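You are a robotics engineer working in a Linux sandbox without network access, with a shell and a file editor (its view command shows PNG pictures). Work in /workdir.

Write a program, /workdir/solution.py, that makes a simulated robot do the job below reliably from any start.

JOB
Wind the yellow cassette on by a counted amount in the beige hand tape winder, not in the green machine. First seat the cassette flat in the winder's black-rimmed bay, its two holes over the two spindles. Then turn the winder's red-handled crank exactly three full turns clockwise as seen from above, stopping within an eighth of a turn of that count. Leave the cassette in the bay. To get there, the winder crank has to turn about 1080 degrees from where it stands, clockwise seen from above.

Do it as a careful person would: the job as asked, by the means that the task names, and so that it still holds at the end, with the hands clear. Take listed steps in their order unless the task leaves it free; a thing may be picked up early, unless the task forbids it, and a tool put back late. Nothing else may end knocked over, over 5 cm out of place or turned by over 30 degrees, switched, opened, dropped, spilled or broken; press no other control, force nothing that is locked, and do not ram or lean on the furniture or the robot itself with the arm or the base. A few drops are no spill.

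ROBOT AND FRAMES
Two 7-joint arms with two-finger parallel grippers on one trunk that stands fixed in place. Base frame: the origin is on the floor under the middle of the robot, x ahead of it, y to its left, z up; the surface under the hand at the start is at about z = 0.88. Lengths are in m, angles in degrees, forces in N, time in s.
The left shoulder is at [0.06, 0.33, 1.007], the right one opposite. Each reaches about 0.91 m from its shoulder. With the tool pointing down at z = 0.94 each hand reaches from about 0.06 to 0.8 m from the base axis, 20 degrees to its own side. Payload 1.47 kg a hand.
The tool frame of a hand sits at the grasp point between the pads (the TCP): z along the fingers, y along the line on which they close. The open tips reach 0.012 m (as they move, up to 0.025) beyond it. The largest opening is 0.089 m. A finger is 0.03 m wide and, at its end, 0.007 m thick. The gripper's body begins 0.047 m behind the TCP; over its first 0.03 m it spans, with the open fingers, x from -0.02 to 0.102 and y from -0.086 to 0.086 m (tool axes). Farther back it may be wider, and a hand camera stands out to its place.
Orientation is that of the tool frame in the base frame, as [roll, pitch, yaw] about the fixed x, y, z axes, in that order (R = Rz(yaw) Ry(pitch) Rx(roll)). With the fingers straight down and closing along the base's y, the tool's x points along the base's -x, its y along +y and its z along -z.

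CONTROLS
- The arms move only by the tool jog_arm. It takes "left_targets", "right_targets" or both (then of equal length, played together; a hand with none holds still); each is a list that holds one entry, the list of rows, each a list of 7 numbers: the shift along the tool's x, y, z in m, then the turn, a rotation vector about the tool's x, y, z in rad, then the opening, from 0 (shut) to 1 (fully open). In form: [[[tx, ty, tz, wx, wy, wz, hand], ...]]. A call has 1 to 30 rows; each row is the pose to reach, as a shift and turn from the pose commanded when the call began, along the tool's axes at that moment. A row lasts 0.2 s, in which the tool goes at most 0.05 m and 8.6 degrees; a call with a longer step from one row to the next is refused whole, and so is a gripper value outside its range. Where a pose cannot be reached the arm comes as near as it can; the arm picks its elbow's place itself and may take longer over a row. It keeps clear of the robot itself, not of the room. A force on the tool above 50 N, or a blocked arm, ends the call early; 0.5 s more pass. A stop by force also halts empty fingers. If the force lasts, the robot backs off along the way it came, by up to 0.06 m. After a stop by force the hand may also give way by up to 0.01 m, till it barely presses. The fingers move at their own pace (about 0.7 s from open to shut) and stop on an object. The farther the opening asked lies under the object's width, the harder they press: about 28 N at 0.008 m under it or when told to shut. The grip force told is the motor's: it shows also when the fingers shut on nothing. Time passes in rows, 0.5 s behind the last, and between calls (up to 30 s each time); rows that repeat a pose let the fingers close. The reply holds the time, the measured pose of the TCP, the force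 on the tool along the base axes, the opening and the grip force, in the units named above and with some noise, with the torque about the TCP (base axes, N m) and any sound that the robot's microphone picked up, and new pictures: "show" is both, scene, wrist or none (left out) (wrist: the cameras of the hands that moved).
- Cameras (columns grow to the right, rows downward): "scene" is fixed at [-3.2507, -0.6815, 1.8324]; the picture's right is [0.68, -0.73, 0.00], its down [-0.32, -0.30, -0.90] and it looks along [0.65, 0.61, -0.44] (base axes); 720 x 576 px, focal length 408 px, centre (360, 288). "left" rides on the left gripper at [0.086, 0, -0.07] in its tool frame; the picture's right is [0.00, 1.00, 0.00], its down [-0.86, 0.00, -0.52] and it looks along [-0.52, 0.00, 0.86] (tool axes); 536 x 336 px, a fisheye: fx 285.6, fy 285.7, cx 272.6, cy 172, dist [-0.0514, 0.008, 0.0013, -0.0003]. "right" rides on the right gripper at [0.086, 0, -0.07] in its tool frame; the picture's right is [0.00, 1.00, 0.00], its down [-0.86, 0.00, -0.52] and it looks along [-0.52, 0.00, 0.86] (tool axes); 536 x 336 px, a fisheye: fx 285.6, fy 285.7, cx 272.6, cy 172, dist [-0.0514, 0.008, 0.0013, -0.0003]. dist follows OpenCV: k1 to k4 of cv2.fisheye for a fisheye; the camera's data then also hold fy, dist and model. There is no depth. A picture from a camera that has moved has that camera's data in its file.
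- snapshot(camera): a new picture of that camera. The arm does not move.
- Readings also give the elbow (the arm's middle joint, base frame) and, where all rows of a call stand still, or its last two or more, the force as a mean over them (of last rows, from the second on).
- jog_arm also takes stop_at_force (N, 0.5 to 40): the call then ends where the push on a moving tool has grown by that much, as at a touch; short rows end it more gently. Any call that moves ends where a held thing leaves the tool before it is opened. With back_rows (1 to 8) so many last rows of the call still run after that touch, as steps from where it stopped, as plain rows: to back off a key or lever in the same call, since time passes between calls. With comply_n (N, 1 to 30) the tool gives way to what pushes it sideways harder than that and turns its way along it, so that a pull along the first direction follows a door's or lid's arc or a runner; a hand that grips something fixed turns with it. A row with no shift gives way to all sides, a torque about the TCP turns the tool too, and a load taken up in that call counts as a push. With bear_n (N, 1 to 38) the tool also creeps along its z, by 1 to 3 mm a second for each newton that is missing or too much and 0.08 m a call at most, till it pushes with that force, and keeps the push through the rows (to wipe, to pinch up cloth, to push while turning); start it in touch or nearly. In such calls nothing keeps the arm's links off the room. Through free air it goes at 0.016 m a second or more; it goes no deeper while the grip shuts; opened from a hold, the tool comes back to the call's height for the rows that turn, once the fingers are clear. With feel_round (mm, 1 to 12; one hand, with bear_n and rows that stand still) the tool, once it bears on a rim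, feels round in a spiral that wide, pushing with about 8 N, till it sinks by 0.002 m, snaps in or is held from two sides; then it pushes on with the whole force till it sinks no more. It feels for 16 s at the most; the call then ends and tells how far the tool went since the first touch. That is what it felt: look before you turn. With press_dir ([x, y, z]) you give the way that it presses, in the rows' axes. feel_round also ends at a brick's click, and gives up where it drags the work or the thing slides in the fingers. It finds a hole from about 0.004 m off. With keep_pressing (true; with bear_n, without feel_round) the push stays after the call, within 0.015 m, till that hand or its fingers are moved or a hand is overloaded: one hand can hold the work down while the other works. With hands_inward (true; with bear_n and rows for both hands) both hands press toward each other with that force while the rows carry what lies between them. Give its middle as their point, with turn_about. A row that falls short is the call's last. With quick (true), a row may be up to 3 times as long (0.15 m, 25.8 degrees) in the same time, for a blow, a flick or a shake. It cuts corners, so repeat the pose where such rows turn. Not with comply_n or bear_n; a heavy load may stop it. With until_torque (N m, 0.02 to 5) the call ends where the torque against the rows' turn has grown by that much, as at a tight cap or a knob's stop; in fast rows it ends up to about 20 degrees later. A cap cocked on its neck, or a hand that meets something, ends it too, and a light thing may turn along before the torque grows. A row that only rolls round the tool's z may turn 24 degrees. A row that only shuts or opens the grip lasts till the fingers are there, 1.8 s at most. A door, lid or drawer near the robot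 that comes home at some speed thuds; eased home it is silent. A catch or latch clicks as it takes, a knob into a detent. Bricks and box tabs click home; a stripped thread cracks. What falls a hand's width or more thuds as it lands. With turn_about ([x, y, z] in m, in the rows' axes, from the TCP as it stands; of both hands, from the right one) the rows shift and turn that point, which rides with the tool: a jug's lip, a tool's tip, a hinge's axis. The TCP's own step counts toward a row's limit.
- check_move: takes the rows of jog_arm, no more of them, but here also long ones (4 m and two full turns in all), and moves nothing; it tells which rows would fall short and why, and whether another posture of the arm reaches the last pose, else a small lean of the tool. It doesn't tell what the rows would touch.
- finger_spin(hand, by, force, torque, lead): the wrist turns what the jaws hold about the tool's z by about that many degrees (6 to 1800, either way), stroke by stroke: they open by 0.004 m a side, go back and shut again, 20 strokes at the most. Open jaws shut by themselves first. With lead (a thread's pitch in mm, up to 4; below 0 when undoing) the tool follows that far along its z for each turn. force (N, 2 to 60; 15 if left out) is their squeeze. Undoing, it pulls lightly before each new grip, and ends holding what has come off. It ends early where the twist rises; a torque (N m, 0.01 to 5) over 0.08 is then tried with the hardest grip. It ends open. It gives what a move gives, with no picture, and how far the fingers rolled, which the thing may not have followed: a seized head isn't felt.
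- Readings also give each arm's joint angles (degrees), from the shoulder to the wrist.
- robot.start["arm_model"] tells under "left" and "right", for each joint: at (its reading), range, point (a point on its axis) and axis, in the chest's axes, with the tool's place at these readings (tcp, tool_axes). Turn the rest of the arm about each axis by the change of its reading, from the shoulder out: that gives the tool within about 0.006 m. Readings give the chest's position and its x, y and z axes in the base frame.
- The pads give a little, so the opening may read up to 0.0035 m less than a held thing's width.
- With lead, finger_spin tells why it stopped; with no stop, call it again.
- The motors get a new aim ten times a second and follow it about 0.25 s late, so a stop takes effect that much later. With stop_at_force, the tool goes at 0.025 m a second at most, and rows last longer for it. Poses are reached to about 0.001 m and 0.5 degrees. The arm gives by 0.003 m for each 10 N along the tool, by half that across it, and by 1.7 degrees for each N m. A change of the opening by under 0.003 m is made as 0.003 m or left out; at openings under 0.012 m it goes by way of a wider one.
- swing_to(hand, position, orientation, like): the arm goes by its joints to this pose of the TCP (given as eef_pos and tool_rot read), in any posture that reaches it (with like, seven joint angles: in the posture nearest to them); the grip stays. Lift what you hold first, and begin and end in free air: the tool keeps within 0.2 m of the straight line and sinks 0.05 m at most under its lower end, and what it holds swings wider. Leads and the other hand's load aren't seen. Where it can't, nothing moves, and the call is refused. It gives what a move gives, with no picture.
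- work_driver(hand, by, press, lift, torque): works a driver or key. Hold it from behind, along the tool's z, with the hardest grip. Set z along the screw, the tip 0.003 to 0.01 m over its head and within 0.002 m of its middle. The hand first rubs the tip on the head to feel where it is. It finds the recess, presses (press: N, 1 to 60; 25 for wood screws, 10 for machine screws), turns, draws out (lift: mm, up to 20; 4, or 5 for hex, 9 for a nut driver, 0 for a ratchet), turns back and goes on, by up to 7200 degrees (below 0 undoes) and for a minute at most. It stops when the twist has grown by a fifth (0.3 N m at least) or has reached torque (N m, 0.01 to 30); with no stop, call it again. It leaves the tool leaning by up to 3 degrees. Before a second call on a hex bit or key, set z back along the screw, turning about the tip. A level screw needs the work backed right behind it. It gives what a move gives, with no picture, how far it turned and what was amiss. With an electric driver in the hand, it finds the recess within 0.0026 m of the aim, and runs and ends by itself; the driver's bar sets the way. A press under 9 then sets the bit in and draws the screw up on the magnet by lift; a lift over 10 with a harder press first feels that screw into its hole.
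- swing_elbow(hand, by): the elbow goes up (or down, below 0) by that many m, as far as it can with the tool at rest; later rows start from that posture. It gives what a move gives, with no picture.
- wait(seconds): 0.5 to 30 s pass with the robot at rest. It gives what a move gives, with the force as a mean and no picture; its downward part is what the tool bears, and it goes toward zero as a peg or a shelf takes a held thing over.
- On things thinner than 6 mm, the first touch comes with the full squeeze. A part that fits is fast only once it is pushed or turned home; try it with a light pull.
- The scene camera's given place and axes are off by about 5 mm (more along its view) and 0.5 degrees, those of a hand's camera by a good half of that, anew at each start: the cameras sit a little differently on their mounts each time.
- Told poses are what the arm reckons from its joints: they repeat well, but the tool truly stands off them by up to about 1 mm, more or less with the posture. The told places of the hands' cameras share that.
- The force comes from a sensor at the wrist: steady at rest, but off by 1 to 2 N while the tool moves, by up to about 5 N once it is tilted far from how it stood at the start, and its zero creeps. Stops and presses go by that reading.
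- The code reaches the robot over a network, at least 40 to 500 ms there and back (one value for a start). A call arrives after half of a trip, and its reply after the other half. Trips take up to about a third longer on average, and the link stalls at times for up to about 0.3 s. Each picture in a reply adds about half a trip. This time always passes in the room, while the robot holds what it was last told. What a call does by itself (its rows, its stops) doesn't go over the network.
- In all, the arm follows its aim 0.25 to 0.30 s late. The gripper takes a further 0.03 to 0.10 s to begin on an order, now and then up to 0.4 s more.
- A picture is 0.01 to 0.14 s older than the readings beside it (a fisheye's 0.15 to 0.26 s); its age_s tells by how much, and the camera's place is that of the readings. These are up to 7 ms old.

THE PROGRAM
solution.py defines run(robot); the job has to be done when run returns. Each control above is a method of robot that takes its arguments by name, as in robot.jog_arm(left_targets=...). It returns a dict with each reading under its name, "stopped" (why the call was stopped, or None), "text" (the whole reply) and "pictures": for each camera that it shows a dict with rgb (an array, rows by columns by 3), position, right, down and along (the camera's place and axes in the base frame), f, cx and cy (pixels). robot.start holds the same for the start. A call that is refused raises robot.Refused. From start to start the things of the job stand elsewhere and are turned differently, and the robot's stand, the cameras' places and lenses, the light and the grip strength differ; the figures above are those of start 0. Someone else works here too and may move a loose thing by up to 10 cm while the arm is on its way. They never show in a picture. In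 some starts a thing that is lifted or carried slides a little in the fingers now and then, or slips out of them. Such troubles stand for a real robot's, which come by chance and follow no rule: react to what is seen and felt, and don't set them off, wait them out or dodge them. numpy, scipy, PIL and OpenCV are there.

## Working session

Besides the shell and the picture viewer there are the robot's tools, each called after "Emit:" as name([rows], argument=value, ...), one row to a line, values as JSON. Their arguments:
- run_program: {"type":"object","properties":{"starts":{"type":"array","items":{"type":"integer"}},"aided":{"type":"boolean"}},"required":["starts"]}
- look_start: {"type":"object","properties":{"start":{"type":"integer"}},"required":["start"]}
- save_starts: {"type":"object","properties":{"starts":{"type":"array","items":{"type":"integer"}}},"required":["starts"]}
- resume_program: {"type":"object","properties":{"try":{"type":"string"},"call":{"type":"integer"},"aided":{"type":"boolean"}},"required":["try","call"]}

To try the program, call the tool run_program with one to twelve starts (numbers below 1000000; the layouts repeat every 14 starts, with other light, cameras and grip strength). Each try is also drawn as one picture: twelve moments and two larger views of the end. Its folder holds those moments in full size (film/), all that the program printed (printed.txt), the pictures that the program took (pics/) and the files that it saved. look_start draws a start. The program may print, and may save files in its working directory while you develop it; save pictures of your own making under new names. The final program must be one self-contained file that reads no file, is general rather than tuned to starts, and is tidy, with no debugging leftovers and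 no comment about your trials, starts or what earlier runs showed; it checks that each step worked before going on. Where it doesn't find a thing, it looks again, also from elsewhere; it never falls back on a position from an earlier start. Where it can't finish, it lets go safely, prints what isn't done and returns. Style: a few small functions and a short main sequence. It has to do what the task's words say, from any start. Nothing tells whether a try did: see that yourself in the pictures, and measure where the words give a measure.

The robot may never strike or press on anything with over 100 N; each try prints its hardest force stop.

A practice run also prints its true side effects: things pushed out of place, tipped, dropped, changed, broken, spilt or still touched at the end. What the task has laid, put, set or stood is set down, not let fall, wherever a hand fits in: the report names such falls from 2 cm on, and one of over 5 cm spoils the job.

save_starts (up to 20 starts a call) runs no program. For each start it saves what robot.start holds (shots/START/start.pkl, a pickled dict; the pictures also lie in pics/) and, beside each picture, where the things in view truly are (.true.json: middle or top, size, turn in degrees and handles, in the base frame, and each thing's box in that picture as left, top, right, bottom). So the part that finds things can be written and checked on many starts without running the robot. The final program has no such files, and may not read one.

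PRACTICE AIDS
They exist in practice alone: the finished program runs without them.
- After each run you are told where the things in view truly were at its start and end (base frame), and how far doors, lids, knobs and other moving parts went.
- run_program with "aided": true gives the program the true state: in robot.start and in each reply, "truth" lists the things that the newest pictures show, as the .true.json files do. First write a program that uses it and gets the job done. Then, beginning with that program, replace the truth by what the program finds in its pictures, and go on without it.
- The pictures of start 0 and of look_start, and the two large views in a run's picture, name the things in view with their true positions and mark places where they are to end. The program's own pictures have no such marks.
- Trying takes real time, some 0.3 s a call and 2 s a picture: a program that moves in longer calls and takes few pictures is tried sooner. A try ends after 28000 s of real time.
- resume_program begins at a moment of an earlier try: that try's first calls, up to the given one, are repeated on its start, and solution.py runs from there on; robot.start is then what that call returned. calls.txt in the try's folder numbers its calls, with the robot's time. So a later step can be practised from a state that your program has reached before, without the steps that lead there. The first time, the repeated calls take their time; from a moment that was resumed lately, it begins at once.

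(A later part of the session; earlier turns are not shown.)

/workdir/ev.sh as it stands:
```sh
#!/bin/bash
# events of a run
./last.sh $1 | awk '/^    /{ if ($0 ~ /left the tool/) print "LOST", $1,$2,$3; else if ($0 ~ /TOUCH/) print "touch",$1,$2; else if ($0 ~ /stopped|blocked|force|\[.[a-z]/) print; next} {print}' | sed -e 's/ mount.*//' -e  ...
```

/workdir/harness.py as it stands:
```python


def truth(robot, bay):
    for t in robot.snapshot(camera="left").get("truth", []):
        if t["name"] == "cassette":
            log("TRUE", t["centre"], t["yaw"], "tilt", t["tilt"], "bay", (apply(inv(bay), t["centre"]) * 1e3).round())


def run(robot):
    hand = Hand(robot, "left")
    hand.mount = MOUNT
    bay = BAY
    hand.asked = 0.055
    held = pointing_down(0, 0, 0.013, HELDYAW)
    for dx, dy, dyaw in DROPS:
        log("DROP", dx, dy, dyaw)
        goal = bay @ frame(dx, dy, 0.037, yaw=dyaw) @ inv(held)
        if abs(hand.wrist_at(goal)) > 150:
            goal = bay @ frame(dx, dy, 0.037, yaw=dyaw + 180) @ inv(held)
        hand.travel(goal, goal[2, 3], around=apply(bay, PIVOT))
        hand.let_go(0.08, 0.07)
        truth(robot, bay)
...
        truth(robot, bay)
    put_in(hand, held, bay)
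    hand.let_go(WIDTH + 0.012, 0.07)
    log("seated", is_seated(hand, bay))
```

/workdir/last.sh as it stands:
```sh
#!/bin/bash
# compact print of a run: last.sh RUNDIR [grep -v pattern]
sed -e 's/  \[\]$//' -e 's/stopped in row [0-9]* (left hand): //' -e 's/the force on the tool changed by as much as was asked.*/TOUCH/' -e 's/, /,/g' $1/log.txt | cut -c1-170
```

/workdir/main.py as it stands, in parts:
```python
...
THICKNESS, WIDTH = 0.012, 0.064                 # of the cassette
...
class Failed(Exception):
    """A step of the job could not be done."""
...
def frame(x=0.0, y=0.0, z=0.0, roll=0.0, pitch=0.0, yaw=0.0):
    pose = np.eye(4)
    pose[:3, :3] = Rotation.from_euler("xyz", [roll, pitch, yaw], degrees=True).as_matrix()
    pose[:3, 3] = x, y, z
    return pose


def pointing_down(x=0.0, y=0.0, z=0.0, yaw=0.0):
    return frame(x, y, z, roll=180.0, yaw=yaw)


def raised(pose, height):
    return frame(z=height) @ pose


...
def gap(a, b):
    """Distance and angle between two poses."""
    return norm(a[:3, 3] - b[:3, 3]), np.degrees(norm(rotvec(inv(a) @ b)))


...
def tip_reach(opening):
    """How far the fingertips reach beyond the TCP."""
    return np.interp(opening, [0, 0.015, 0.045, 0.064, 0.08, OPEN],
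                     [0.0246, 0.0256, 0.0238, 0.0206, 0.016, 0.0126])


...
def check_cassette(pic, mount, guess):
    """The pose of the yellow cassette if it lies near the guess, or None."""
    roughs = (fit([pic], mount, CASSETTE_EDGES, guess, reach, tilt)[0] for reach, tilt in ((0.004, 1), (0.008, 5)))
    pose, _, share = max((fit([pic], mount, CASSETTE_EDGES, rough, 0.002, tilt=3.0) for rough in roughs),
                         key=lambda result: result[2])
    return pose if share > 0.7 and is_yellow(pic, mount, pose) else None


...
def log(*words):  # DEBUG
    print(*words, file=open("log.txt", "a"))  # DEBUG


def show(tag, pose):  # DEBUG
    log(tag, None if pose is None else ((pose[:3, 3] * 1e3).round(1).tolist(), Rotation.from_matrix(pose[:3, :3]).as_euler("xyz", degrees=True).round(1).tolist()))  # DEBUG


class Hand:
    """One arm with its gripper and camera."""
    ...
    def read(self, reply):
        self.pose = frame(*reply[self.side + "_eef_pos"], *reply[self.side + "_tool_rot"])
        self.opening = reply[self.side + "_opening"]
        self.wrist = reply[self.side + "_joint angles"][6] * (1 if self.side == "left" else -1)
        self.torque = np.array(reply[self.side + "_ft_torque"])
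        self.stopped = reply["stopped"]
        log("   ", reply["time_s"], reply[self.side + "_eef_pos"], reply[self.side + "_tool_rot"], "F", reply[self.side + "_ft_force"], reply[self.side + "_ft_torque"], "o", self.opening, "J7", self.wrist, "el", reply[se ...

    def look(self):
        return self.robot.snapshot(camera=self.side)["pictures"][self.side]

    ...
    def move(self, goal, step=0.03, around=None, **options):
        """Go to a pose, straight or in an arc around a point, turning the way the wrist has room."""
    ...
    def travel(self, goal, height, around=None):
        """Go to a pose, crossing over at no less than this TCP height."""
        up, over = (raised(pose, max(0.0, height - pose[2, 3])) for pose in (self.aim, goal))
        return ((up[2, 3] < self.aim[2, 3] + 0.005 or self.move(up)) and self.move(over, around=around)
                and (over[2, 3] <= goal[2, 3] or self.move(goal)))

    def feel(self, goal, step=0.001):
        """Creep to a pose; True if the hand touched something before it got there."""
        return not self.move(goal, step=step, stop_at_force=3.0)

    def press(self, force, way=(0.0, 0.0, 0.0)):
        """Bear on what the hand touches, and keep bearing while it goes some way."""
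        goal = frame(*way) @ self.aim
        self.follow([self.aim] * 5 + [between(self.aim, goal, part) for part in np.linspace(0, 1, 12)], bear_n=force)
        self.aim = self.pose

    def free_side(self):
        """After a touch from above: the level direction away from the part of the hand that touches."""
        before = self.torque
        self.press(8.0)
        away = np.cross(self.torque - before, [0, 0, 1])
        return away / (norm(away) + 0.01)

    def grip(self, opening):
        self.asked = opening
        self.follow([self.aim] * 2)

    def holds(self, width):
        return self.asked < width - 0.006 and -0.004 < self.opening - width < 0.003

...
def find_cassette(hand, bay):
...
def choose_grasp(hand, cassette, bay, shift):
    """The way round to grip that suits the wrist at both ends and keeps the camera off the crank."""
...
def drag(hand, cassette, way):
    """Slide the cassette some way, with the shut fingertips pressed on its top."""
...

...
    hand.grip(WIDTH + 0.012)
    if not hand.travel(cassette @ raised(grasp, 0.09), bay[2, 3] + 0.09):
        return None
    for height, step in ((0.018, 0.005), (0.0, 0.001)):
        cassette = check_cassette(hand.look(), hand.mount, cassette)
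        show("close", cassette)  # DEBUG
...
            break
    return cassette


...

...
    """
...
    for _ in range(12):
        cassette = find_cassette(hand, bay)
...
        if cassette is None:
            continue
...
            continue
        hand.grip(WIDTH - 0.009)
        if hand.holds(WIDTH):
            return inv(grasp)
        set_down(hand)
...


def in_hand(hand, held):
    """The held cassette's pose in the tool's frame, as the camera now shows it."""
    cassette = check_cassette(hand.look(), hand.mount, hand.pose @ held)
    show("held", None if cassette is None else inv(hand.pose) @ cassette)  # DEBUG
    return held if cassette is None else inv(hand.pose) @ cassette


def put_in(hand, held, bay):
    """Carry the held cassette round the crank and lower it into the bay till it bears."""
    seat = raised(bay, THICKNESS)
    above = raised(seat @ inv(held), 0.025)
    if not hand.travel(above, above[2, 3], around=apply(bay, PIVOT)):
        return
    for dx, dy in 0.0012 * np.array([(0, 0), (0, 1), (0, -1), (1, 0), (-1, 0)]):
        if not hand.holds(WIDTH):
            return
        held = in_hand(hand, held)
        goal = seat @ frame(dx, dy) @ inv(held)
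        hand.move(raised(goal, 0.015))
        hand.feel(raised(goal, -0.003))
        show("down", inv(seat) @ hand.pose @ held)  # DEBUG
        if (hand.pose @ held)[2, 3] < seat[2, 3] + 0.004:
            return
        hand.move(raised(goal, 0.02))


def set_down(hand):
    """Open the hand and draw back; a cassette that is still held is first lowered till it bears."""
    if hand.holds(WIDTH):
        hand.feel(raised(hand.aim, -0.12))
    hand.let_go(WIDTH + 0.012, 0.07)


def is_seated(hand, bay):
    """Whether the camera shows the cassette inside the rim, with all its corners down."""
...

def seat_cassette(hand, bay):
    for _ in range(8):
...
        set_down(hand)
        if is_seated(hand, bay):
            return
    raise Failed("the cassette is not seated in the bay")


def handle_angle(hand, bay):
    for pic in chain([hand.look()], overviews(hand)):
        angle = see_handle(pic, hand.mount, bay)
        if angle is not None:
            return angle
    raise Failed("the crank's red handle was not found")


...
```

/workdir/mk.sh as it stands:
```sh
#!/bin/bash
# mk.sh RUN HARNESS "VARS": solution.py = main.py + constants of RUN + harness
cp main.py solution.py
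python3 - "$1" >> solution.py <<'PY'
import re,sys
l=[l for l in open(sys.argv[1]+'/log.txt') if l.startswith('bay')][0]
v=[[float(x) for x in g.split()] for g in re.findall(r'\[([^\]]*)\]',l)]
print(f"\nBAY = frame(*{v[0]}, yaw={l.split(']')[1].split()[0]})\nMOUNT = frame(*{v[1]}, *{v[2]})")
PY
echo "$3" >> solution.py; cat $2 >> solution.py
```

Emit:
resume_program(try="runs/010_start12", call=53, aided=true)

```text
start 12: the program ran to its end; ended at 411 s after 149 calls; force stops 0; side effects: none; picture: runs/019_start12/film.png
truly, at the start (base frame, m): cassette middle [0.329, 0.367, 0.886], turned -15.0 degrees; winder bay top [0.48, 0.16, 0.92], turned -90.0 degrees; winder crank middle [0.475, 0.005, 0.945], turned to 0.0 degrees (shut 0.0, open 360.0); cassette middle [0.3, 0.093, 0.886], turned 90.0 degrees; badge blank middle [0.3, 0.47, 0.882], turned -90.0 degrees; badge blank middle [0.39, 0.47, 0.882], turned -90.0 degrees; polisher lid middle [0.457, -0.29, 0.94], turned to -0.0 degrees (shut 0.0, open 100.0); polisher drive hub middle [0.47, -0.29, 0.927], turned to 0.0 degrees (shut 0.0, open 360.0); badge blank middle [0.48, 0.47, 0.882], turned -90.0 degrees
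truly, at the end (base frame, m): cassette middle [0.339, 0.107, 0.886], turned -95.0 degrees; winder bay top [0.48, 0.16, 0.92], turned -90.0 degrees; winder crank middle [0.475, 0.005, 0.945], turned to 0.0 degrees (shut 0.0, open 360.0); cassette middle [0.274, 0.096, 0.886], turned 85.0 degrees; winder spindle middle [0.483, 0.181, 0.924], turned to 0.0 degrees (shut 0.0, open 360.0); polisher crank middle [0.47, -0.464, 0.95], turned to 0.0 degrees (shut 0.0, open 360.0); polisher lid middle [0.457, -0.29, 0.94], turned to -0.0 degrees (shut 0.0, open 100.0); polisher drive hub middle [0.47, -0.29, 0.927], turned to 0.0 degrees (shut 0.0, open 360.0); badge blank middle [0.3, 0.47, 0.882], turned -90.0 degrees; badge blank middle [0.39, 0.47, 0.882], turned -90.0 degrees; badge blank middle [0.48, 0.47, 0.882], turned -90.0 degrees
truly, parts that move: winder crank turns from 0 (shut) to 360 (open) degrees: 0 at the start, 0 to 0 on the way, 0 at the end; polisher lid turns from 0 (shut) to 100 (open) degrees: -0 at the start, -0 to -0 on the way, -0 at the end; polisher drive hub turns from 0 (shut) to 360 (open) degrees: 0 at the start, 0 to 0 on the way, 0 at the end; polisher crank turns from 0 (shut) to 360 (open) degrees: 0 at the start, 0 to 0 on the way, 0 at the end; badge press ram slides from 0 (shut) to 78 (open) mm: -0 at the start, -0 to -0 on the way, -0 at the end; badge press lever turns from 0 (shut) to 60 (open) degrees: -0 at the start, -0 to -0 on the way, -0 at the end; winder spindle turns from 0 (shut) to 360 (open) degrees: 0 at the start, 0 to 0 on the way, 0 at the end
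```

```bash
cd /workdir && ./ev.sh $(ls -d runs/* | tail -1)
```

```text
DROP 0.066 -0.18 20
TRUE [0.286,0.095,0.898] -65.0 tilt 0 bay [  65. -194.  -23.]
TRUE [0.3,0.093,0.886] 90.0 tilt 0 bay [  67. -180.  -35.]
found [285.8,95.2,903.8],[0.0,0.9,-65.1]
close [285.8,94.9,904.9],[-0.2,-0.2,-65.2]
close [285.5,95.2,904.5],[0.3,-0.0,-65.2]
DROP 0.03 -0.15 60
TRUE [0.342,0.127,0.896] -27.0 tilt 10 bay [  33. -138.  -25.]
TRUE [0.3,0.093,0.886] 90.0 tilt 0 bay [  67. -180.  -35.]
found [343.7,127.0,903.0],[-3.8,8.7,-26.5]
close [343.8,126.3,903.3],[-4.7,8.8,-26.5]
close [343.5,126.3,903.1],[-4.8,8.9,-26.4]
DROP 0.066 -0.145 0
LOST 161.4 [0.3455,0.1267,0.9704] [175.1,8.8,-26.6]
TRUE [0.345,0.121,0.896] -32.0 tilt 10 bay [  39. -135.  -25.]
TRUE [0.299,0.093,0.886] 90.0 tilt 0 bay [  67. -181.  -35.]
found [346.7,121.1,902.3],[-3.8,8.2,-31.9]
close [347.2,120.8,902.8],[-5.2,7.7,-31.8]
close [346.7,120.6,902.4],[-5.5,8.0,-31.7]
DROP 0.066 -0.112 0
TRUE [0.367,0.097,0.886] -95.0 tilt 0 bay [  63. -113.  -35.]
TRUE [0.294,0.093,0.886] 90.0 tilt 0 bay [  67. -186.  -35.]
found [366.9,96.4,892.1],[1.0,1.0,-95.3]
close [366.6,97.3,893.5],[-0.7,0.4,-95.2]
touch 209.0 [0.3657,0.097,0.9382]
touch 224.9 [0.365,0.0974,0.9172]
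TRUE [0.339,0.104,0.886] -95.0 tilt 0 bay [  56. -141.  -35.]
TRUE [0.274,0.096,0.886] 85.0 tilt 0 bay [  63. -206.  -35.]
found [338.7,104.9,892.8],[0.8,-0.9,-95.2]
close [339.0,103.7,893.5],[-0.1,-0.1,-95.1]
close [339.0,103.9,891.9],[-0.3,-0.1,-95.1]
touch 257.8 [0.3391,0.1037,0.9094]
touch 270.1 [0.3391,0.1041,0.9173]
TRUE [0.367,0.098,0.886] -96.0 tilt 0 bay [  62. -113.  -35.]
TRUE [0.274,0.096,0.886] 85.0 tilt 0 bay [  63. -206.  -35.]
found [367.4,97.6,892.6],[-0.5,0.4,-95.1]
close [367.3,98.3,893.6],[-0.4,0.3,-95.3]
touch 297.5 [0.3681,0.0976,0.9383]
touch 313.4 [0.3664,0.0983,0.9174]
TRUE [0.34,0.108,0.886] -96.0 tilt 0 bay [  52. -140.  -35.]
TRUE [0.274,0.096,0.886] 85.0 tilt 0 bay [  63. -206.  -35.]
found [339.4,109.0,892.5],[0.4,-1.5,-95.4]
close [339.2,107.6,893.4],[0.0,-0.1,-95.3]
close [338.9,107.5,893.0],[-0.1,-0.0,-95.3]
touch 345.9 [0.3372,0.0826,0.9099]
touch 358.3 [0.3395,0.1074,0.9173]
TRUE [0.368,0.105,0.886] -95.0 tilt 0 bay [  55. -112.  -35.]
TRUE [0.274,0.096,0.886] 85.0 tilt 0 bay [  63. -206.  -35.]
found [368.2,104.9,893.1],[-0.0,-0.3,-94.9]
close [368.2,105.9,893.7],[0.1,0.3,-95.0]
touch 385.8 [0.3703,0.1311,0.938]
touch 401.7 [0.3672,0.1061,0.9173]
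TRUE [0.339,0.107,0.886] -95.0 tilt 0 bay [  53. -141.  -35.]
TRUE [0.274,0.096,0.886] 85.0 tilt 0 bay [  63. -206.  -35.]
GAVE UP
```

```bash
cd /workdir && python3 - <<'EOF'
s=open('main.py').read()
def rep(a,b):
    global s
    assert s.count(a)==1,(a,s.count(a))
    s=s.replace(a,b)
old=s[s.index('def pick('):s.index('def in_hand(')]
rep(old,'''def reach_down(hand, cassette, grasp, bay):
    """Lower the open hand to the grasp or to a touch, looking on the way; gives the cassette's pose, or None."""
    hand.grip(WIDTH + 0.012)
    if not hand.travel(cassette @ raised(grasp, 0.09), bay[2, 3] + 0.09):
        return None
    for height, step in ((0.018, 0.005), (0.0, 0.001)):
        cassette = check_cassette(hand.look(), hand.mount, cassette)
        show("close", cassette)  # DEBUG
        if cassette is None or hand.feel(cassette @ raised(grasp, height), step):
            break
    return cassette


def pick(hand, bay):
    """Find the cassette and grip it across its width; gives its pose in the tool's frame.

    Where the hand has no room, it drags the cassette aside, and then also toward one of its ends.
    """
    end, ends = 0, iter((0, 1, 1, 1))
    for _ in range(12):
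        cassette = find_cassette(hand, bay)
        grasp = choose_grasp(hand, cassette, bay, 0.025 * end)
        cassette = reach_down(hand, cassette, grasp, bay)
        if cassette is None:
            continue
        if gap(hand.pose, cassette @ grasp)[0] > 0.004:
            end = next(ends, -1)
            drag(hand, cassette, 0.025 * hand.free_side() + 0.045 * end * cassette[:3, 0])
            continue
        hand.grip(WIDTH - 0.009)
        if hand.holds(WIDTH):
            return inv(grasp)
        set_down(hand)
    raise Failed("the cassette could not be picked up")


''')
old=s[s.index('def seat_cassette('):s.index('def handle_angle(')]
rep(old,'''def seat_cassette(hand, bay):
    for _ in range(8):
        put_in(hand, pick(hand, bay), bay)
        set_down(hand)
        if is_seated(hand, bay):
            return
    raise Failed("the cassette is not seated in the bay")


''')
open('main.py','w').write(s)
h=open('harness.py').read()
a=h.index('        for shift in'); b=h.index('    put_in(hand')
h=h[:a]+'        held = pick(hand, bay)\n        truth(robot, bay)\n'+h[b:]
open('harness.py','w').write(h)
EOF
./mk.sh runs/010_start12 harness.py "HELDYAW=0; DROPS=[(0.066,-0.112,0),(0.03,-0.115,0)]"
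```

```text
(no output)
```

Emit:
resume_program(try="runs/010_start12", call=53, aided=true)

```text
start 12: the program crashed; ended at 564 s after 210 calls; force stops 0; side effects: none; picture: runs/020_start12/film.png
truly, at the start (base frame, m): cassette middle [0.329, 0.367, 0.886], turned -15.0 degrees; winder bay top [0.48, 0.16, 0.92], turned -90.0 degrees; winder crank middle [0.475, 0.005, 0.945], turned to 0.0 degrees (shut 0.0, open 360.0); cassette middle [0.3, 0.093, 0.886], turned 90.0 degrees; badge blank middle [0.3, 0.47, 0.882], turned -90.0 degrees; badge blank middle [0.39, 0.47, 0.882], turned -90.0 degrees; polisher lid middle [0.457, -0.29, 0.94], turned to -0.0 degrees (shut 0.0, open 100.0); polisher drive hub middle [0.47, -0.29, 0.927], turned to 0.0 degrees (shut 0.0, open 360.0); badge blank middle [0.48, 0.47, 0.882], turned -90.0 degrees
truly, at the end (base frame, m): cassette middle [0.35, 0.089, 0.886], turned -90.0 degrees; winder bay top [0.48, 0.16, 0.92], turned -90.0 degrees; winder crank middle [0.475, 0.005, 0.945], turned to 0.0 degrees (shut 0.0, open 360.0); cassette middle [0.271, 0.087, 0.886], turned 86.0 degrees; winder spindle middle [0.483, 0.181, 0.924], turned to 0.0 degrees (shut 0.0, open 360.0); polisher crank middle [0.47, -0.464, 0.95], turned to 0.0 degrees (shut 0.0, open 360.0); polisher lid middle [0.457, -0.29, 0.94], turned to -0.0 degrees (shut 0.0, open 100.0); polisher drive hub middle [0.47, -0.29, 0.927], turned to 0.0 degrees (shut 0.0, open 360.0); badge blank middle [0.3, 0.47, 0.882], turned -90.0 degrees; badge blank middle [0.39, 0.47, 0.882], turned -90.0 degrees; badge blank middle [0.48, 0.47, 0.882], turned -90.0 degrees
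truly, parts that move: winder crank turns from 0 (shut) to 360 (open) degrees: 0 at the start, 0 to 0 on the way, 0 at the end; polisher lid turns from 0 (shut) to 100 (open) degrees: -0 at the start, -0 to -0 on the way, -0 at the end; polisher drive hub turns from 0 (shut) to 360 (open) degrees: 0 at the start, 0 to 0 on the way, 0 at the end; polisher crank turns from 0 (shut) to 360 (open) degrees: 0 at the start, 0 to 0 on the way, 0 at the end; badge press ram slides from 0 (shut) to 78 (open) mm: -0 at the start, -0 to -0 on the way, -0 at the end; winder spindle turns from 0 (shut) to 360 (open) degrees: 0 at the start, 0 to 0 on the way, 0 at the end
Traceback (most recent call last):
  File "solution.py", line 609, in run
    held = pick(hand, bay)
  File "solution.py", line 480, in pick
    raise Failed("the cassette could not be picked up")
<run_path>.Failed: the cassette could not be picked up
```

```bash
cd /workdir && ./ev.sh $(ls -d runs/* | tail -1)
```

```text
LOST 104.7 [0.3398,0.3065,0.9708] [179.9,-0.1,-31.3]
DROP 0.066 -0.112 0
TRUE [0.295,0.314,0.886] -27.0 tilt 0 bay [-154. -184.  -35.]
TRUE [0.3,0.093,0.886] 90.0 tilt 0 bay [  67. -180.  -35.]
found [294.7,313.1,892.1],[0.1,0.1,-26.9]
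close [296.1,313.8,893.2],[-0.6,-0.2,-26.9]
close [296.0,313.9,892.9],[-0.3,-0.2,-27.0]
TRUE [0.295,0.314,0.886] -27.0 tilt 0 bay [-154. -184.  -35.]
TRUE [0.3,0.093,0.886] 90.0 tilt 0 bay [  67. -180.  -35.]
DROP 0.03 -0.115 0
TRUE [0.37,0.13,0.886] -90.0 tilt 0 bay [  30. -110.  -35.]
TRUE [0.3,0.093,0.886] 90.0 tilt 0 bay [  67. -180.  -35.]
found [370.2,130.0,892.3],[0.3,0.5,-90.1]
close [369.8,130.5,893.6],[-0.1,0.3,-90.1]
touch 158.3 [0.3699,0.1305,0.9382]
touch 174.6 [0.3688,0.1304,0.9174]
found [346.6,134.4,893.1],[-0.0,0.5,-89.3]
close [346.8,133.1,893.5],[-0.2,-0.2,-89.3]
close [346.6,133.2,892.9],[-0.0,-0.2,-89.3]
touch 204.5 [0.3467,0.1328,0.9095]
touch 216.9 [0.347,0.1328,0.9171]
found [360.8,107.8,892.9],[0.1,0.4,-88.9]
close [360.5,108.5,893.7],[-0.7,0.5,-89.1]
touch 242.2 [0.3601,0.0833,0.9303]
touch 257.2 [0.3599,0.1087,0.9173]
found [356.3,101.9,892.7],[0.2,-0.5,-89.9]
close [356.7,100.5,893.5],[-0.1,-0.0,-89.9]
touch 282.5 [0.357,0.076,0.9301]
touch 297.8 [0.356,0.1005,0.9174]
found [333.9,57.9,892.3],[0.2,1.3,-90.1]
close [333.6,57.1,893.6],[0.2,-0.2,-90.1]
close [333.3,56.7,893.2],[-0.1,-0.1,-90.1]
touch 323.2 [0.3332,0.032,0.9094]
found [331.8,57.3,892.3],[0.1,0.6,-91.1]
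close [331.5,56.6,893.3],[0.1,-0.2,-91.3]
close [331.5,56.7,893.1],[-0.1,-0.1,-91.2]
touch 347.2 [0.3309,0.0316,0.9096]
found [331.8,57.2,892.1],[-0.1,0.8,-92.5]
close [331.8,56.4,893.3],[-0.0,0.0,-92.5]
close [331.5,56.4,893.1],[-0.2,-0.2,-92.6]
touch 370.8 [0.331,0.0314,0.9095]
found [332.8,56.2,892.4],[-0.3,0.2,-93.6]
close [332.5,56.4,893.5],[-0.1,0.2,-93.6]
close [332.6,56.3,892.9],[0.0,-0.1,-93.6]
touch 399.1 [0.3311,0.0319,0.9096]
touch 411.4 [0.333,0.0567,0.9169]
found [356.9,83.9,893.3],[-0.3,-0.3,-89.5]
close [357.0,84.1,893.5],[-0.2,0.3,-89.5]
touch 431.6 [0.3573,0.1094,0.9301]
touch 446.7 [0.3564,0.0839,0.9175]
found [356.5,84.2,892.7],[-0.7,0.0,-89.9]
close [356.6,84.2,893.3],[-0.3,0.2,-89.7]
touch 467.1 [0.3567,0.11,0.9304]
touch 482.4 [0.356,0.0842,0.9173]
found [355.5,84.4,893.4],[-0.5,-0.2,-89.9]
close [356.0,84.4,893.6],[-0.1,0.3,-89.8]
touch 502.7 [0.3556,0.1095,0.9301]
touch 518.0 [0.3559,0.084,0.9171]
found [355.4,83.4,891.1],[0.3,-1.4,-89.6]
close [355.1,82.8,893.6],[-0.4,-0.3,-89.6]
touch 543.0 [0.3551,0.1084,0.9301]
touch 558.2 [0.3551,0.0829,0.9172]
  File "solution.py", line 609, in run
    held = pick(hand, bay)
  File "solution.py", line 480, in pick
    raise Failed("the cassette could not be picked up")
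<run_path>.Failed: the cassette could not be picked up
```

```bash
cd /workdir && ./last.sh runs/020_start12 | awk '$1>=240 && $1<=265 || $1>=320 && $1<=336 || $1>=430 && $1<=452' | cut -c1-230; grep -n "^    32[0-9]\|^    33[0-3]" runs/020_start12/log.txt | cut -c150-400
```

```text
    242.2 [0.3601,0.0833,0.9303] [-179.9,-0.4,91.2] F [-1.4,0.6,1.3] [-0.02,-0.04,0.0] o 0.076 J7 132.1 el 1.3038 TOUCH
    246.3 [0.363,0.0829,0.9285] [179.2,-0.1,91.5] F [0.2,3.7,8.2] [-0.02,-0.4,0.15] o 0.0777 J7 132.7 el 1.3038
    247.7 [0.3616,0.0829,0.9631] [-179.8,-0.4,91.2] F [0.0,-0.1,-0.1] [0.02,0.0,-0.01] o 0.076 J7 131.9 el 1.3043
    249.4 [0.3616,0.0829,0.963] [-179.8,-0.4,91.2] F [-0.1,-0.1,0.0] [0.03,-0.01,-0.01] o 0.0 J7 131.9 el 1.3043
    250.6 [0.3594,0.1083,0.9631] [-179.3,-0.2,91.2] F [-0.3,0.2,0.3] [-0.03,-0.05,0.0] o 0.0 J7 129.3 el 1.302
    254.4 [0.3598,0.1086,0.933] [-179.3,-0.3,91.2] F [-0.3,-0.1,0.3] [0.01,-0.04,0.0] o 0.0 J7 129.1 el 1.303
    257.2 [0.3599,0.1087,0.9173] [-179.3,-0.2,91.2] F [0.0,-0.1,0.7] [0.03,0.02,0.0] o 0.0 J7 128.9 el 1.3042 TOUCH
    261.4 [0.3357,0.0629,0.9169] [-179.7,0.0,91.3] F [0.8,1.8,5.4] [-0.01,0.0,0.0] o 0.0 J7 135.5 el 1.304
    262.5 [0.3363,0.0641,0.935] [-179.6,0.0,91.4] F [-0.2,0.2,-0.2] [-0.04,-0.04,-0.01] o 0.0 J7 135.3 el 1.3039
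    264.3 [0.3363,0.0633,1.0388] [-179.6,0.0,91.4] F [0.2,0.2,0.3] [-0.02,0.03,-0.01] o 0.0 J7 135.1 el 1.302
    323.2 [0.3332,0.032,0.9094] [179.9,0.0,-89.9] F [-0.3,0.5,0.2] [-0.02,0.04,0.0] o 0.0764 J7 -39.8 el 1.3041 TOUCH
    324.9 [0.3339,0.0307,0.9144] [-179.9,-0.1,-89.9] F [-0.3,0.1,7.6] [0.02,0.05,0.03] o 0.0552 J7 -39.7 el 1.3041
    326.7 [0.3339,0.0309,0.9141] [180.0,-0.1,-89.9] F [0.3,0.1,-0.1] [-0.01,0.04,0.01] o 0.0756 J7 -39.7 el 1.3041
    328.2 [0.3329,0.0326,0.9797] [-179.9,-0.1,-89.9] F [-0.3,0.1,-0.9] [-0.01,-0.04,0.0] o 0.0756 J7 -38.9 el 1.3039
    329.6 [0.3328,0.0324,1.0391] [-179.9,-0.1,-89.9] F [0.2,0.4,-0.3] [-0.07,0.03,0.0] o 0.0756 J7 -38.8 el 1.3031
    331.4 [0.3331,0.0328,1.129] [-179.9,-0.1,-89.9] F [0.4,0.4,-0.2] [-0.07,0.06,0.0] o 0.0756 J7 -39.4 el 1.304
    334.8 [0.3331,0.0327,1.1288] [-179.9,-0.1,-89.9] F [0.2,0.4,-0.3] [-0.07,0.04,0.0] o 0.0756 J7 -39.4 el 1.304
    431.6 [0.3573,0.1094,0.9301] [179.9,-0.5,90.3] F [-1.5,0.1,1.8] [0.02,-0.18,0.02] o 0.076 J7 126.8 el 1.3031 TOUCH
    435.7 [0.3587,0.1088,0.929] [179.0,-0.2,90.5] F [-1.5,2.4,7.8] [-0.02,-0.51,0.12] o 0.0769 J7 127.3 el 1.3031
    437.1 [0.3577,0.1094,0.9635] [-180.0,-0.5,90.3] F [-0.7,0.1,0.1] [0.0,-0.11,0.0] o 0.076 J7 126.5 el 1.3009
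    438.8 [0.3577,0.1093,0.9634] [-180.0,-0.5,90.3] F [-0.8,0.1,0.0] [0.0,-0.12,0.0] o 0.0 J7 126.5 el 1.3009
    440.0 [0.3567,0.0835,0.9635] [-179.5,-0.3,90.3] F [-0.7,0.1,0.3] [-0.01,-0.11,0.01] o 0.0 J7 128.9 el 1.303
    443.9 [0.3567,0.0842,0.9333] [-179.5,-0.3,90.3] F [-0.4,0.0,0.1] [0.0,-0.08,0.01] o 0.0 J7 128.8 el 1.304
    446.7 [0.3564,0.0839,0.9175] [-179.5,-0.3,90.3] F [-0.7,0.2,1.0] [0.0,-0.1,0.01] o 0.0 J7 128.9 el 1.3038 TOUCH
    450.9 [0.3328,0.1306,0.9171] [-179.9,0.1,90.3] F [0.3,-2.9,6.0] [-0.13,-0.12,-0.01] o 0.0 J7 125.1 el 1.2979
    452.0 [0.331,0.1325,0.935] [-179.6,-0.2,90.4] F [-0.9,0.1,0.0] [-0.01,-0.15,0.01] o 0.0 J7 125.1 el 1.296
and): the force on the tool changed by as much as was asked; the  []
```

```bash
cd /workdir && cat > h_drag.py <<'EOF'


def where(robot):
    for t in robot.snapshot(camera="left").get("truth", []):
        if t["name"] == "cassette" and t["centre"][1] > 0.2:
            return np.array(t["centre"]), t["yaw"]


def run(robot):
    hand = Hand(robot, "left")
    hand.grip(0.0)
    c, yaw = where(robot)
    sign = -1
    for roll, pitch, force, opening in CASES:
        for way in ([0.024, -0.046, 0], [-0.024, 0.046, 0]):
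            hand.grip(opening)
            top = pointing_down(*c + [0, 0, 0.006], -15) @ frame(roll=roll, pitch=pitch) @ frame(z=-tip_reach(opening))
            hand.move(raised(top, 0.015))
            hand.feel(raised(top, -0.01), 0.002)
            rot = Rotation.from_matrix((inv(pointing_down(yaw=-15)) @ hand.pose)[:3, :3]).as_euler("xyz", degrees=True).round(1)
            hand.press(force, way)
            hand.move(raised(hand.aim, 0.02))
            c2, yaw2 = where(robot)
            log("CASE", roll, pitch, force, opening, rot, "moved", ((c2 - c) * 1e3).round(), yaw2 - yaw)
            c, yaw = c2, yaw2
EOF
./mk.sh runs/010_start12 h_drag.py "CASES=[(0,0,5,0),(0.8,0,5,0),(-0.8,0,5,0),(3,0,5,0),(0,3,5,0),(0,15,5,0),(0,0,2,0),(0.8,0,2,0),(3,0,2,0),(0.8,0,12,0),(0,0,5,0.03),(3,0,5,0.03)]"
```

```text
(no output)
```

Emit:
resume_program(try="runs/010_start12", call=47, aided=true)

```text
start 12: the program ran to its end; ended at 348 s after 146 calls; force stops 0; side effects: none; picture: runs/021_start12/film.png
truly, at the start (base frame, m): cassette middle [0.329, 0.367, 0.886], turned -15.0 degrees; winder bay top [0.48, 0.16, 0.92], turned -90.0 degrees; winder crank middle [0.475, 0.005, 0.945], turned to 0.0 degrees (shut 0.0, open 360.0); cassette middle [0.3, 0.093, 0.886], turned 90.0 degrees; badge blank middle [0.3, 0.47, 0.882], turned -90.0 degrees; badge blank middle [0.39, 0.47, 0.882], turned -90.0 degrees; polisher lid middle [0.457, -0.29, 0.94], turned to -0.0 degrees (shut 0.0, open 100.0); polisher drive hub middle [0.47, -0.29, 0.927], turned to 0.0 degrees (shut 0.0, open 360.0); badge blank middle [0.48, 0.47, 0.882], turned -90.0 degrees
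truly, at the end (base frame, m): cassette middle [0.252, 0.366, 0.886], turned -13.0 degrees; winder bay top [0.48, 0.16, 0.92], turned -90.0 degrees; winder crank middle [0.475, 0.005, 0.945], turned to 0.0 degrees (shut 0.0, open 360.0); badge blank middle [0.3, 0.47, 0.882], turned -90.0 degrees; badge blank middle [0.39, 0.47, 0.882], turned -90.0 degrees; badge blank middle [0.48, 0.47, 0.882], turned -90.0 degrees; cassette middle [0.3, 0.093, 0.886], turned 90.0 degrees; polisher crank middle [0.47, -0.464, 0.95], turned to 0.0 degrees (shut 0.0, open 360.0); polisher lid middle [0.457, -0.29, 0.94], turned to -0.0 degrees (shut 0.0, open 100.0); polisher drive hub middle [0.47, -0.29, 0.927], turned to 0.0 degrees (shut 0.0, open 360.0); badge press ram middle [0.515, 0.65, 1.027], slid to -0.0 (shut 0.0, open 0.078)
truly, parts that move: winder crank turns from 0 (shut) to 360 (open) degrees: 0 at the start, 0 to 0 on the way, 0 at the end; polisher lid turns from 0 (shut) to 100 (open) degrees: -0 at the start, -0 to -0 on the way, -0 at the end; polisher drive hub turns from 0 (shut) to 360 (open) degrees: 0 at the start, 0 to 0 on the way, 0 at the end; polisher crank turns from 0 (shut) to 360 (open) degrees: 0 at the start, 0 to 0 on the way, 0 at the end; badge press ram slides from 0 (shut) to 78 (open) mm: -0 at the start, -0 to -0 on the way, -0 at the end; badge press lever turns from 0 (shut) to 60 (open) degrees: -0 at the start, -0 to -0 on the way, -0 at the end
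```

```bash
cd /workdir && grep CASE $(ls -d runs/* | tail -1)/log.txt; grep -B3 -A1 "^    \(174.6\|216.9\|297.8\|411.4\)" runs/020_start12/log.txt | cut -c1-120 | grep -A1 "^    \(174.6\|216.9\|297.8\|411.4\)"
```

```text
CASE 0 0 5 0 [ 0.1  0.2 -0.2] moved [ 24. -45.   0.] 0.0
CASE 0 0 5 0 [-0.2 -0.1 -0.2] moved [-24.  46.   0.] 0.0
CASE 0.8 0 5 0 [0.8 0.  0.2] moved [ 23. -46.   0.] 0.0
CASE 0.8 0 5 0 [ 0.8 -0.  -0.3] moved [-23.  46.   0.] 0.0
CASE -0.8 0 5 0 [-0.9 -0.3  0.2] moved [ 24. -46.   0.] 0.0
CASE -0.8 0 5 0 [-0.9 -0.3  0.2] moved [-25.  45.   0.] 0.0
CASE 3 0 5 0 [ 3.3 -0.1 -0.3] moved [ 24. -44.   0.] 0.0
CASE 3 0 5 0 [ 3.1 -0.2  0.3] moved [-24.  45.   0.] 0.0
CASE 0 3 5 0 [ 0.   3.2 -0. ] moved [ 24. -45.   0.] 0.0
CASE 0 3 5 0 [ 0.   2.9 -0. ] moved [-25.  46.   0.] 0.0
CASE 0 15 5 0 [-0.2 14.8 -0.1] moved [ 24. -45.   0.] 3.0
CASE 0 15 5 0 [ 0.  15.2  0.1] moved [-24.  45.   0.] 0.0
CASE 0 0 2 0 [ 0.1 -0.2  0. ] moved [ 23. -44.   0.] 0.0
CASE 0 0 2 0 [ 0.1 -0.3 -0. ] moved [-24.  46.   0.] -1.0
CASE 0.8 0 2 0 [ 0.7 -0.1  0.1] moved [ 23. -45.   0.] 0.0
CASE 0.8 0 2 0 [0.7 0.  0.1] moved [-26.  45.   0.] 1.0
CASE 3 0 2 0 [ 3.1 -0.1 -0. ] moved [ 24. -45.   0.] 0.0
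CASE 3 0 2 0 [ 3.1  0.  -0. ] moved [-24.  46.   0.] 0.0
CASE 0.8 0 12 0 [ 0.9 -0.1  0. ] moved [ 25. -46.   0.] 0.0
CASE 0.8 0 12 0 [ 0.7 -0.2 -0. ] moved [-25.  46.   0.] 0.0
CASE 0 0 5 0.03 [ 0.1 -0.4  0. ] moved [ 24. -45.   0.] 0.0
CASE 0 0 5 0.03 [ 0.  -0.3 -0. ] moved [-24.  46.   0.] 0.0
CASE 3 0 5 0.03 [ 3.1 -0.1 -0.1] moved [ 25. -40.   0.] 0.0
CASE 3 0 5 0.03 [ 3.1 -0.1 -0. ] moved [-24.  46.   0.] 0.0
    174.6 [0.3688, 0.1304, 0.9174] [-179.5, -0.3, 90.0] F [0.3, -0.4, 0.1] [0.05, 0.02, 0.0] o 0.0 J7 123.9 el 1.3029 st
    178.7 [0.346, 0.1341, 0.917] [-179.7, 0.2, 90.2] F [0.3, 0.0, 5.3] [0.15, -0.02, 0.0] o 0.0 J7 125.2 el 1.3  []
--
    216.9 [0.347, 0.1328, 0.9171] [180.0, 0.1, -89.5] F [-0.1, 0.2, 0.3] [-0.02, -0.02, 0.0] o 0.0 J7 -42.2 el 1.293 sto
    221.1 [0.371, 0.0824, 0.9169] [-179.9, -0.1, -89.4] F [-1.6, 3.0, 5.3] [0.08, 0.04, -0.01] o 0.0 J7 -44.2 el 1.3031 
--
    297.8 [0.356, 0.1005, 0.9174] [179.3, 0.2, -90.0] F [-0.2, -0.1, 0.2] [0.02, -0.03, 0.0] o 0.0 J7 -45.7 el 1.302 sto
    302.0 [0.3334, 0.0569, 0.9172] [179.7, -0.1, -89.9] F [0.3, 2.1, 6.2] [0.04, -0.03, -0.01] o 0.0 J7 -40.4 el 1.303  
--
    411.4 [0.333, 0.0567, 0.9169] [179.9, 0.0, 86.5] F [0.1, -0.1, 0.2] [0.01, 0.0, 0.0] o 0.0 J7 130.6 el 1.3039 stoppe
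    415.6 [0.3582, 0.0908, 0.9173] [179.7, 0.1, 86.3] F [-2.7, -3.3, 6.4] [0.06, -0.04, 0.04] o 0.0 J7 124.9 el 1.304  [
```

```bash
cd /workdir && grep -n " 44[03]\.[0-9] s\| 446" runs/020_start12/calls.txt; cat > h_drag.py <<'EOF'


def where(robot):
    for t in robot.snapshot(camera="left").get("truth", []):
        if t["name"] == "cassette" and t["centre"][0] > 0.31:
            return np.array(t["centre"]), t["yaw"]


def run(robot):
    hand = Hand(robot, "left")
    hand.grip(0.0)
    c, yaw = where(robot)
    c0 = c
    for roll, pitch, force, opening, way in CASES:
        hand.grip(opening)
        if way is None:
            way = c0 - c
        top = pointing_down(*c + [0, 0, 0.006], 90) @ frame(roll=roll, pitch=pitch) @ frame(z=-tip_reach(opening))
        hand.move(raised(top, 0.015))
        hand.feel(raised(top, -0.01), 0.002)
        hand.press(force, way)
        hand.move(raised(hand.aim, 0.02))
        c2, yaw2 = where(robot)
        log("CASE", roll, pitch, force, opening, np.round(way, 3), "from", c, "moved", ((c2 - c) * 1e3).round(), yaw2 - yaw)
        c, yaw = c2, yaw2
EOF
./mk.sh runs/010_start12 h_drag.py "W=[-0.018,0.04,0]; CASES=[(0,0,5,0,W),(0,0,5,0,None),(0,0,2,0,W),(0,0,2,0,None),(0,0,5,0,[0,0.04,0]),(0,0,5,0,None),(0,0,5,0,[-0.018,0,0]),(0,0,5,0,None),(0,0,12,0,W),(0,0,5,0,None),(0,0,5,0.03,W),(0,0,5,0,None),(0,10,5,0,W),(0,0,5,0,None)]"
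```

```text
210:210 440.0 s jog_arm
211:211 443.9 s jog_arm
212:212 446.7 s jog_arm
```

Emit:
resume_program(try="runs/020_start12", call=210, aided=true)

```text
start 12: the program crashed; ended at 436 s after 2 calls; force stops 0; side effects: none; picture: runs/022_start12/film.png
truly, at the start (base frame, m): cassette middle [0.329, 0.367, 0.886], turned -15.0 degrees; winder bay top [0.48, 0.16, 0.92], turned -90.0 degrees; winder crank middle [0.475, 0.005, 0.945], turned to 0.0 degrees (shut 0.0, open 360.0); cassette middle [0.3, 0.093, 0.886], turned 90.0 degrees; badge blank middle [0.3, 0.47, 0.882], turned -90.0 degrees; badge blank middle [0.39, 0.47, 0.882], turned -90.0 degrees; polisher lid middle [0.457, -0.29, 0.94], turned to -0.0 degrees (shut 0.0, open 100.0); polisher drive hub middle [0.47, -0.29, 0.927], turned to 0.0 degrees (shut 0.0, open 360.0); badge blank middle [0.48, 0.47, 0.882], turned -90.0 degrees
truly, at the end (base frame, m): cassette middle [0.208, 0.0, 0.886], turned -144.0 degrees; winder crank middle [0.475, 0.005, 0.945], turned to 0.0 degrees (shut 0.0, open 360.0); cassette middle [0.292, 0.109, 0.886], turned 88.0 degrees; polisher crank middle [0.47, -0.464, 0.95], turned to 0.0 degrees (shut 0.0, open 360.0); polisher lid middle [0.457, -0.29, 0.94], turned to -0.0 degrees (shut 0.0, open 100.0); polisher drive hub middle [0.47, -0.29, 0.927], turned to 0.0 degrees (shut 0.0, open 360.0); badge blank middle [0.3, 0.47, 0.882], turned -90.0 degrees
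truly, parts that move: winder crank turns from 0 (shut) to 360 (open) degrees: 0 at the start, 0 to 0 on the way, 0 at the end; polisher lid turns from 0 (shut) to 100 (open) degrees: -0 at the start, -0 to -0 on the way, -0 at the end; polisher drive hub turns from 0 (shut) to 360 (open) degrees: 0 at the start, 0 to 0 on the way, 0 at the end; polisher crank turns from 0 (shut) to 360 (open) degrees: 0 at the start, 0 to 0 on the way, 0 at the end
Traceback (most recent call last):
  File "solution.py", line 598, in run
    c, yaw = where(robot)
    ^^^^^^
TypeError: cannot unpack non-iterable NoneType object
```

```bash
cd /workdir && grep CASE $(ls -d runs/* | tail -1)/log.txt
```

```text
(no output)
```

```bash
cd /workdir && python3 - <<'EOF'
import cv2,glob,numpy as np,os
f=sorted(glob.glob('runs/020_start12/pics/*_left.png'),key=lambda x:int(os.path.basename(x).split('_')[0]))
print(f[-8:])
cv2.imwrite('tmp/a.png',np.hstack([cv2.resize(cv2.imread(x),None,fx=1.4,fy=1.4) for x in f[-6:-4]]))
EOF
ls runs/020_start12/film
```

```text
['runs/020_start12/pics/240_left.png', 'runs/020_start12/pics/245_left.png', 'runs/020_start12/pics/258_left.png', 'runs/020_start12/pics/262_left.png', 'runs/020_start12/pics/275_left.png', 'runs/020_start12/pics/279_left.png', 'runs/020_start12/pics/292_left.png', 'runs/020_start12/pics/298_left.png']
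00_103s.png
01_126s.png
02_139s.png
03_167s.png
04_204s.png
05_242s.png
06_273s.png
07_323s.png
08_382s.png
09_451s.png
10_503s.png
11_564s.png
```

View /workdir/tmp/a.png

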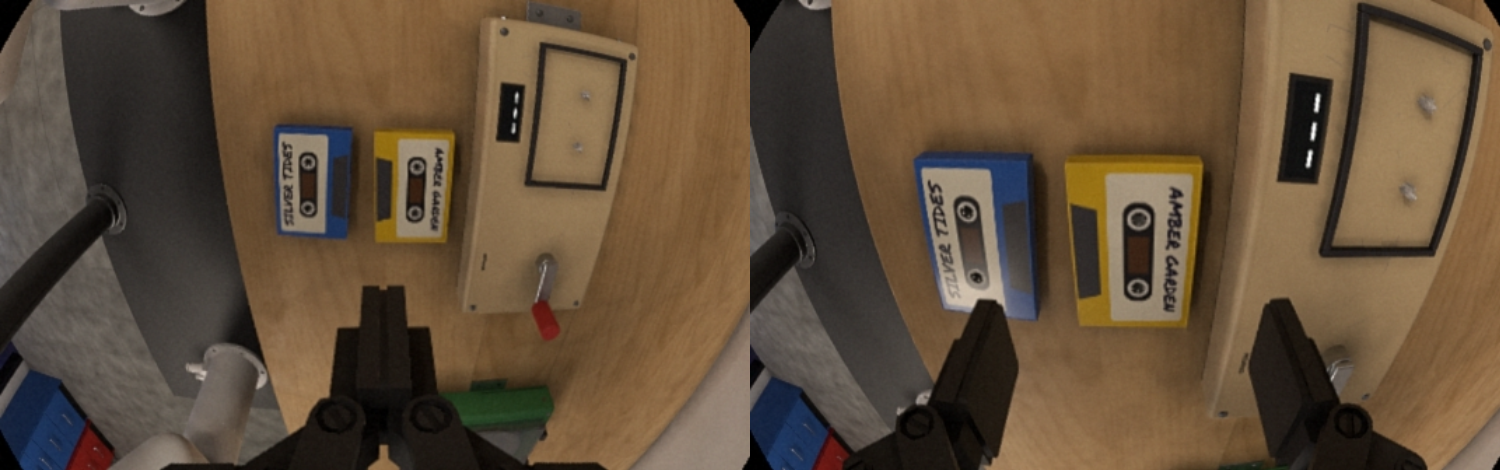

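```bash
cd /workdir && cat > h_drag.py <<'EOF'


def where(robot):
    for t in robot.snapshot(camera="left").get("truth", []):
        if t["name"] == "cassette" and abs(t["yaw"] - 90) > 30:
            return np.array(t["centre"]), t["yaw"]


def run(robot):
    hand = Hand(robot, "left")
    hand.asked = 0.055
    hand.move(pointing_down(0.345, 0.21, 0.97, -90))
    set_down(hand)
    c, yaw = where(robot)
    c0 = np.array([0.357, 0.084, c[2]])
    hand.move(pointing_down(*c[:2], 0.98, 90))
    for roll, pitch, force, opening, way in CASES:
        hand.grip(opening)
        if way is None:
            way = c0 - c
        elif len(way) == 2:
            way = np.r_[way, c[2]] - c
        top = pointing_down(*c + [0, 0, 0.006], 90) @ frame(roll=roll, pitch=pitch) @ frame(z=-tip_reach(opening))
        hand.move(raised(top, 0.015))
        hand.feel(raised(top, -0.01), 0.002)
        hand.press(force, way)
        hand.move(raised(hand.aim, 0.02))
        c2, yaw2 = where(robot)
        log("CASE", roll, pitch, force, opening, np.round(way, 3), "from", c, "moved", ((c2 - c) * 1e3).round(), yaw2 - yaw)
        c, yaw = c2, yaw2
EOF
./mk.sh runs/010_start12 h_drag.py "W=[-0.018,0.04,0]; CASES=[(0,0,5,0,[0.357,0.2]),(0,0,5,0,None),(0,0,5,0,None),(0.5,0,5,0,W),(0,0,5,0,None),(0,0,2,0,W),(0,0,2,0,None),(0,0,5,0,[0,0.04,0]),(0,0,5,0,None),(0,0,5,0,[-0.018,0,0]),(0,0,5,0,None),(0,0,12,0,W),(0,0,5,0,None),(0,0,5,0.03,W),(0,0,5,0,None),(0,10,5,0,W),(0,0,5,0,None)]"
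```

```text
(no output)
```

Emit:
resume_program(try="runs/010_start12", call=53, aided=true)

```text
start 12: the program ran to its end; ended at 319 s after 112 calls; force stops 0; side effects: demo was pushed out of place; picture: runs/023_start12/film.png
truly, at the start (base frame, m): cassette middle [0.329, 0.367, 0.886], turned -15.0 degrees; winder bay top [0.48, 0.16, 0.92], turned -90.0 degrees; winder crank middle [0.475, 0.005, 0.945], turned to 0.0 degrees (shut 0.0, open 360.0); cassette middle [0.3, 0.093, 0.886], turned 90.0 degrees; badge blank middle [0.3, 0.47, 0.882], turned -90.0 degrees; badge blank middle [0.39, 0.47, 0.882], turned -90.0 degrees; polisher lid middle [0.457, -0.29, 0.94], turned to -0.0 degrees (shut 0.0, open 100.0); polisher drive hub middle [0.47, -0.29, 0.927], turned to 0.0 degrees (shut 0.0, open 360.0); badge blank middle [0.48, 0.47, 0.882], turned -90.0 degrees
truly, at the end (base frame, m): cassette middle [0.347, 0.108, 0.886], turned -90.0 degrees; winder bay top [0.48, 0.16, 0.92], turned -90.0 degrees; winder crank middle [0.475, 0.005, 0.945], turned to 0.0 degrees (shut 0.0, open 360.0); cassette middle [0.258, 0.017, 0.886], turned 36.0 degrees; winder spindle middle [0.483, 0.181, 0.924], turned to 0.0 degrees (shut 0.0, open 360.0); polisher crank middle [0.47, -0.464, 0.95], turned to 0.0 degrees (shut 0.0, open 360.0); polisher lid middle [0.457, -0.29, 0.94], turned to -0.0 degrees (shut 0.0, open 100.0); polisher drive hub middle [0.47, -0.29, 0.927], turned to 0.0 degrees (shut 0.0, open 360.0); badge blank middle [0.39, 0.47, 0.882], turned -90.0 degrees; badge blank middle [0.3, 0.47, 0.882], turned -90.0 degrees
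truly, parts that move: winder crank turns from 0 (shut) to 360 (open) degrees: 0 at the start, 0 to 0 on the way, 0 at the end; polisher lid turns from 0 (shut) to 100 (open) degrees: -0 at the start, -0 to -0 on the way, -0 at the end; polisher drive hub turns from 0 (shut) to 360 (open) degrees: 0 at the start, 0 to 0 on the way, 0 at the end; polisher crank turns from 0 (shut) to 360 (open) degrees: 0 at the start, 0 to 0 on the way, 0 at the end; winder spindle turns from 0 (shut) to 360 (open) degrees: 0 at the start, 0 to 0 on the way, 0 at the end
```

```bash
cd /workdir && grep CASE $(ls -d runs/* | tail -1)/log.txt
```

```text
CASE 0 0 5 0 [ 0.012 -0.012  0.   ] from [0.345 0.212 0.886] moved [ 12. -12.   0.] 0.0
CASE 0 0 5 0 [ 0.    -0.116  0.   ] from [0.357 0.2   0.886] moved [  2. -71.   0.] -1.0
CASE 0 0 5 0 [-0.002 -0.045  0.   ] from [0.359 0.129 0.886] moved [  0. -21.   0.] 1.0
CASE 0.5 0 5 0 [-0.018  0.04   0.   ] from [0.359 0.108 0.886] moved [-3.  9.  0.] 0.0
CASE 0 0 5 0 [ 0.001 -0.033  0.   ] from [0.356 0.117 0.886] moved [ 1. -9.  0.] 0.0
CASE 0 0 2 0 [-0.018  0.04   0.   ] from [0.357 0.108 0.886] moved [-4.  9.  0.] -1.0
CASE 0 0 2 0 [ 0.004 -0.033  0.   ] from [0.353 0.117 0.886] moved [ 1. -9.  0.] 1.0
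CASE 0 0 5 0 [0.   0.04 0.  ] from [0.354 0.108 0.886] moved [1. 9. 0.] 0.0
CASE 0 0 5 0 [ 0.002 -0.033  0.   ] from [0.355 0.117 0.886] moved [  2. -33.   0.] -1.0
CASE 0 0 5 0 [-0.018  0.     0.   ] from [0.357 0.084 0.886] moved [-17.   0.   0.] 1.0
CASE 0 0 5 0 [0.017 0.    0.   ] from [0.34  0.084 0.886] moved [17. -1.  0.] 0.0
CASE 0 0 12 0 [-0.018  0.04   0.   ] from [0.357 0.083 0.886] moved [0. 0. 0.] 0.0
CASE 0 0 5 0 [0.    0.001 0.   ] from [0.357 0.083 0.886] moved [0. 0. 0.] 0.0
CASE 0 0 5 0.03 [-0.018  0.04   0.   ] from [0.357 0.083 0.886] moved [-5.  9.  0.] 0.0
CASE 0 0 5 0 [ 0.005 -0.008  0.   ] from [0.352 0.092 0.886] moved [ 4. -8.  0.] 0.0
CASE 0 10 5 0 [-0.018  0.04   0.   ] from [0.356 0.084 0.886] moved [-14.  33.   0.] 0.0
CASE 0 0 5 0 [ 0.015 -0.033  0.   ] from [0.342 0.117 0.886] moved [ 5. -9.  0.] 0.0
```

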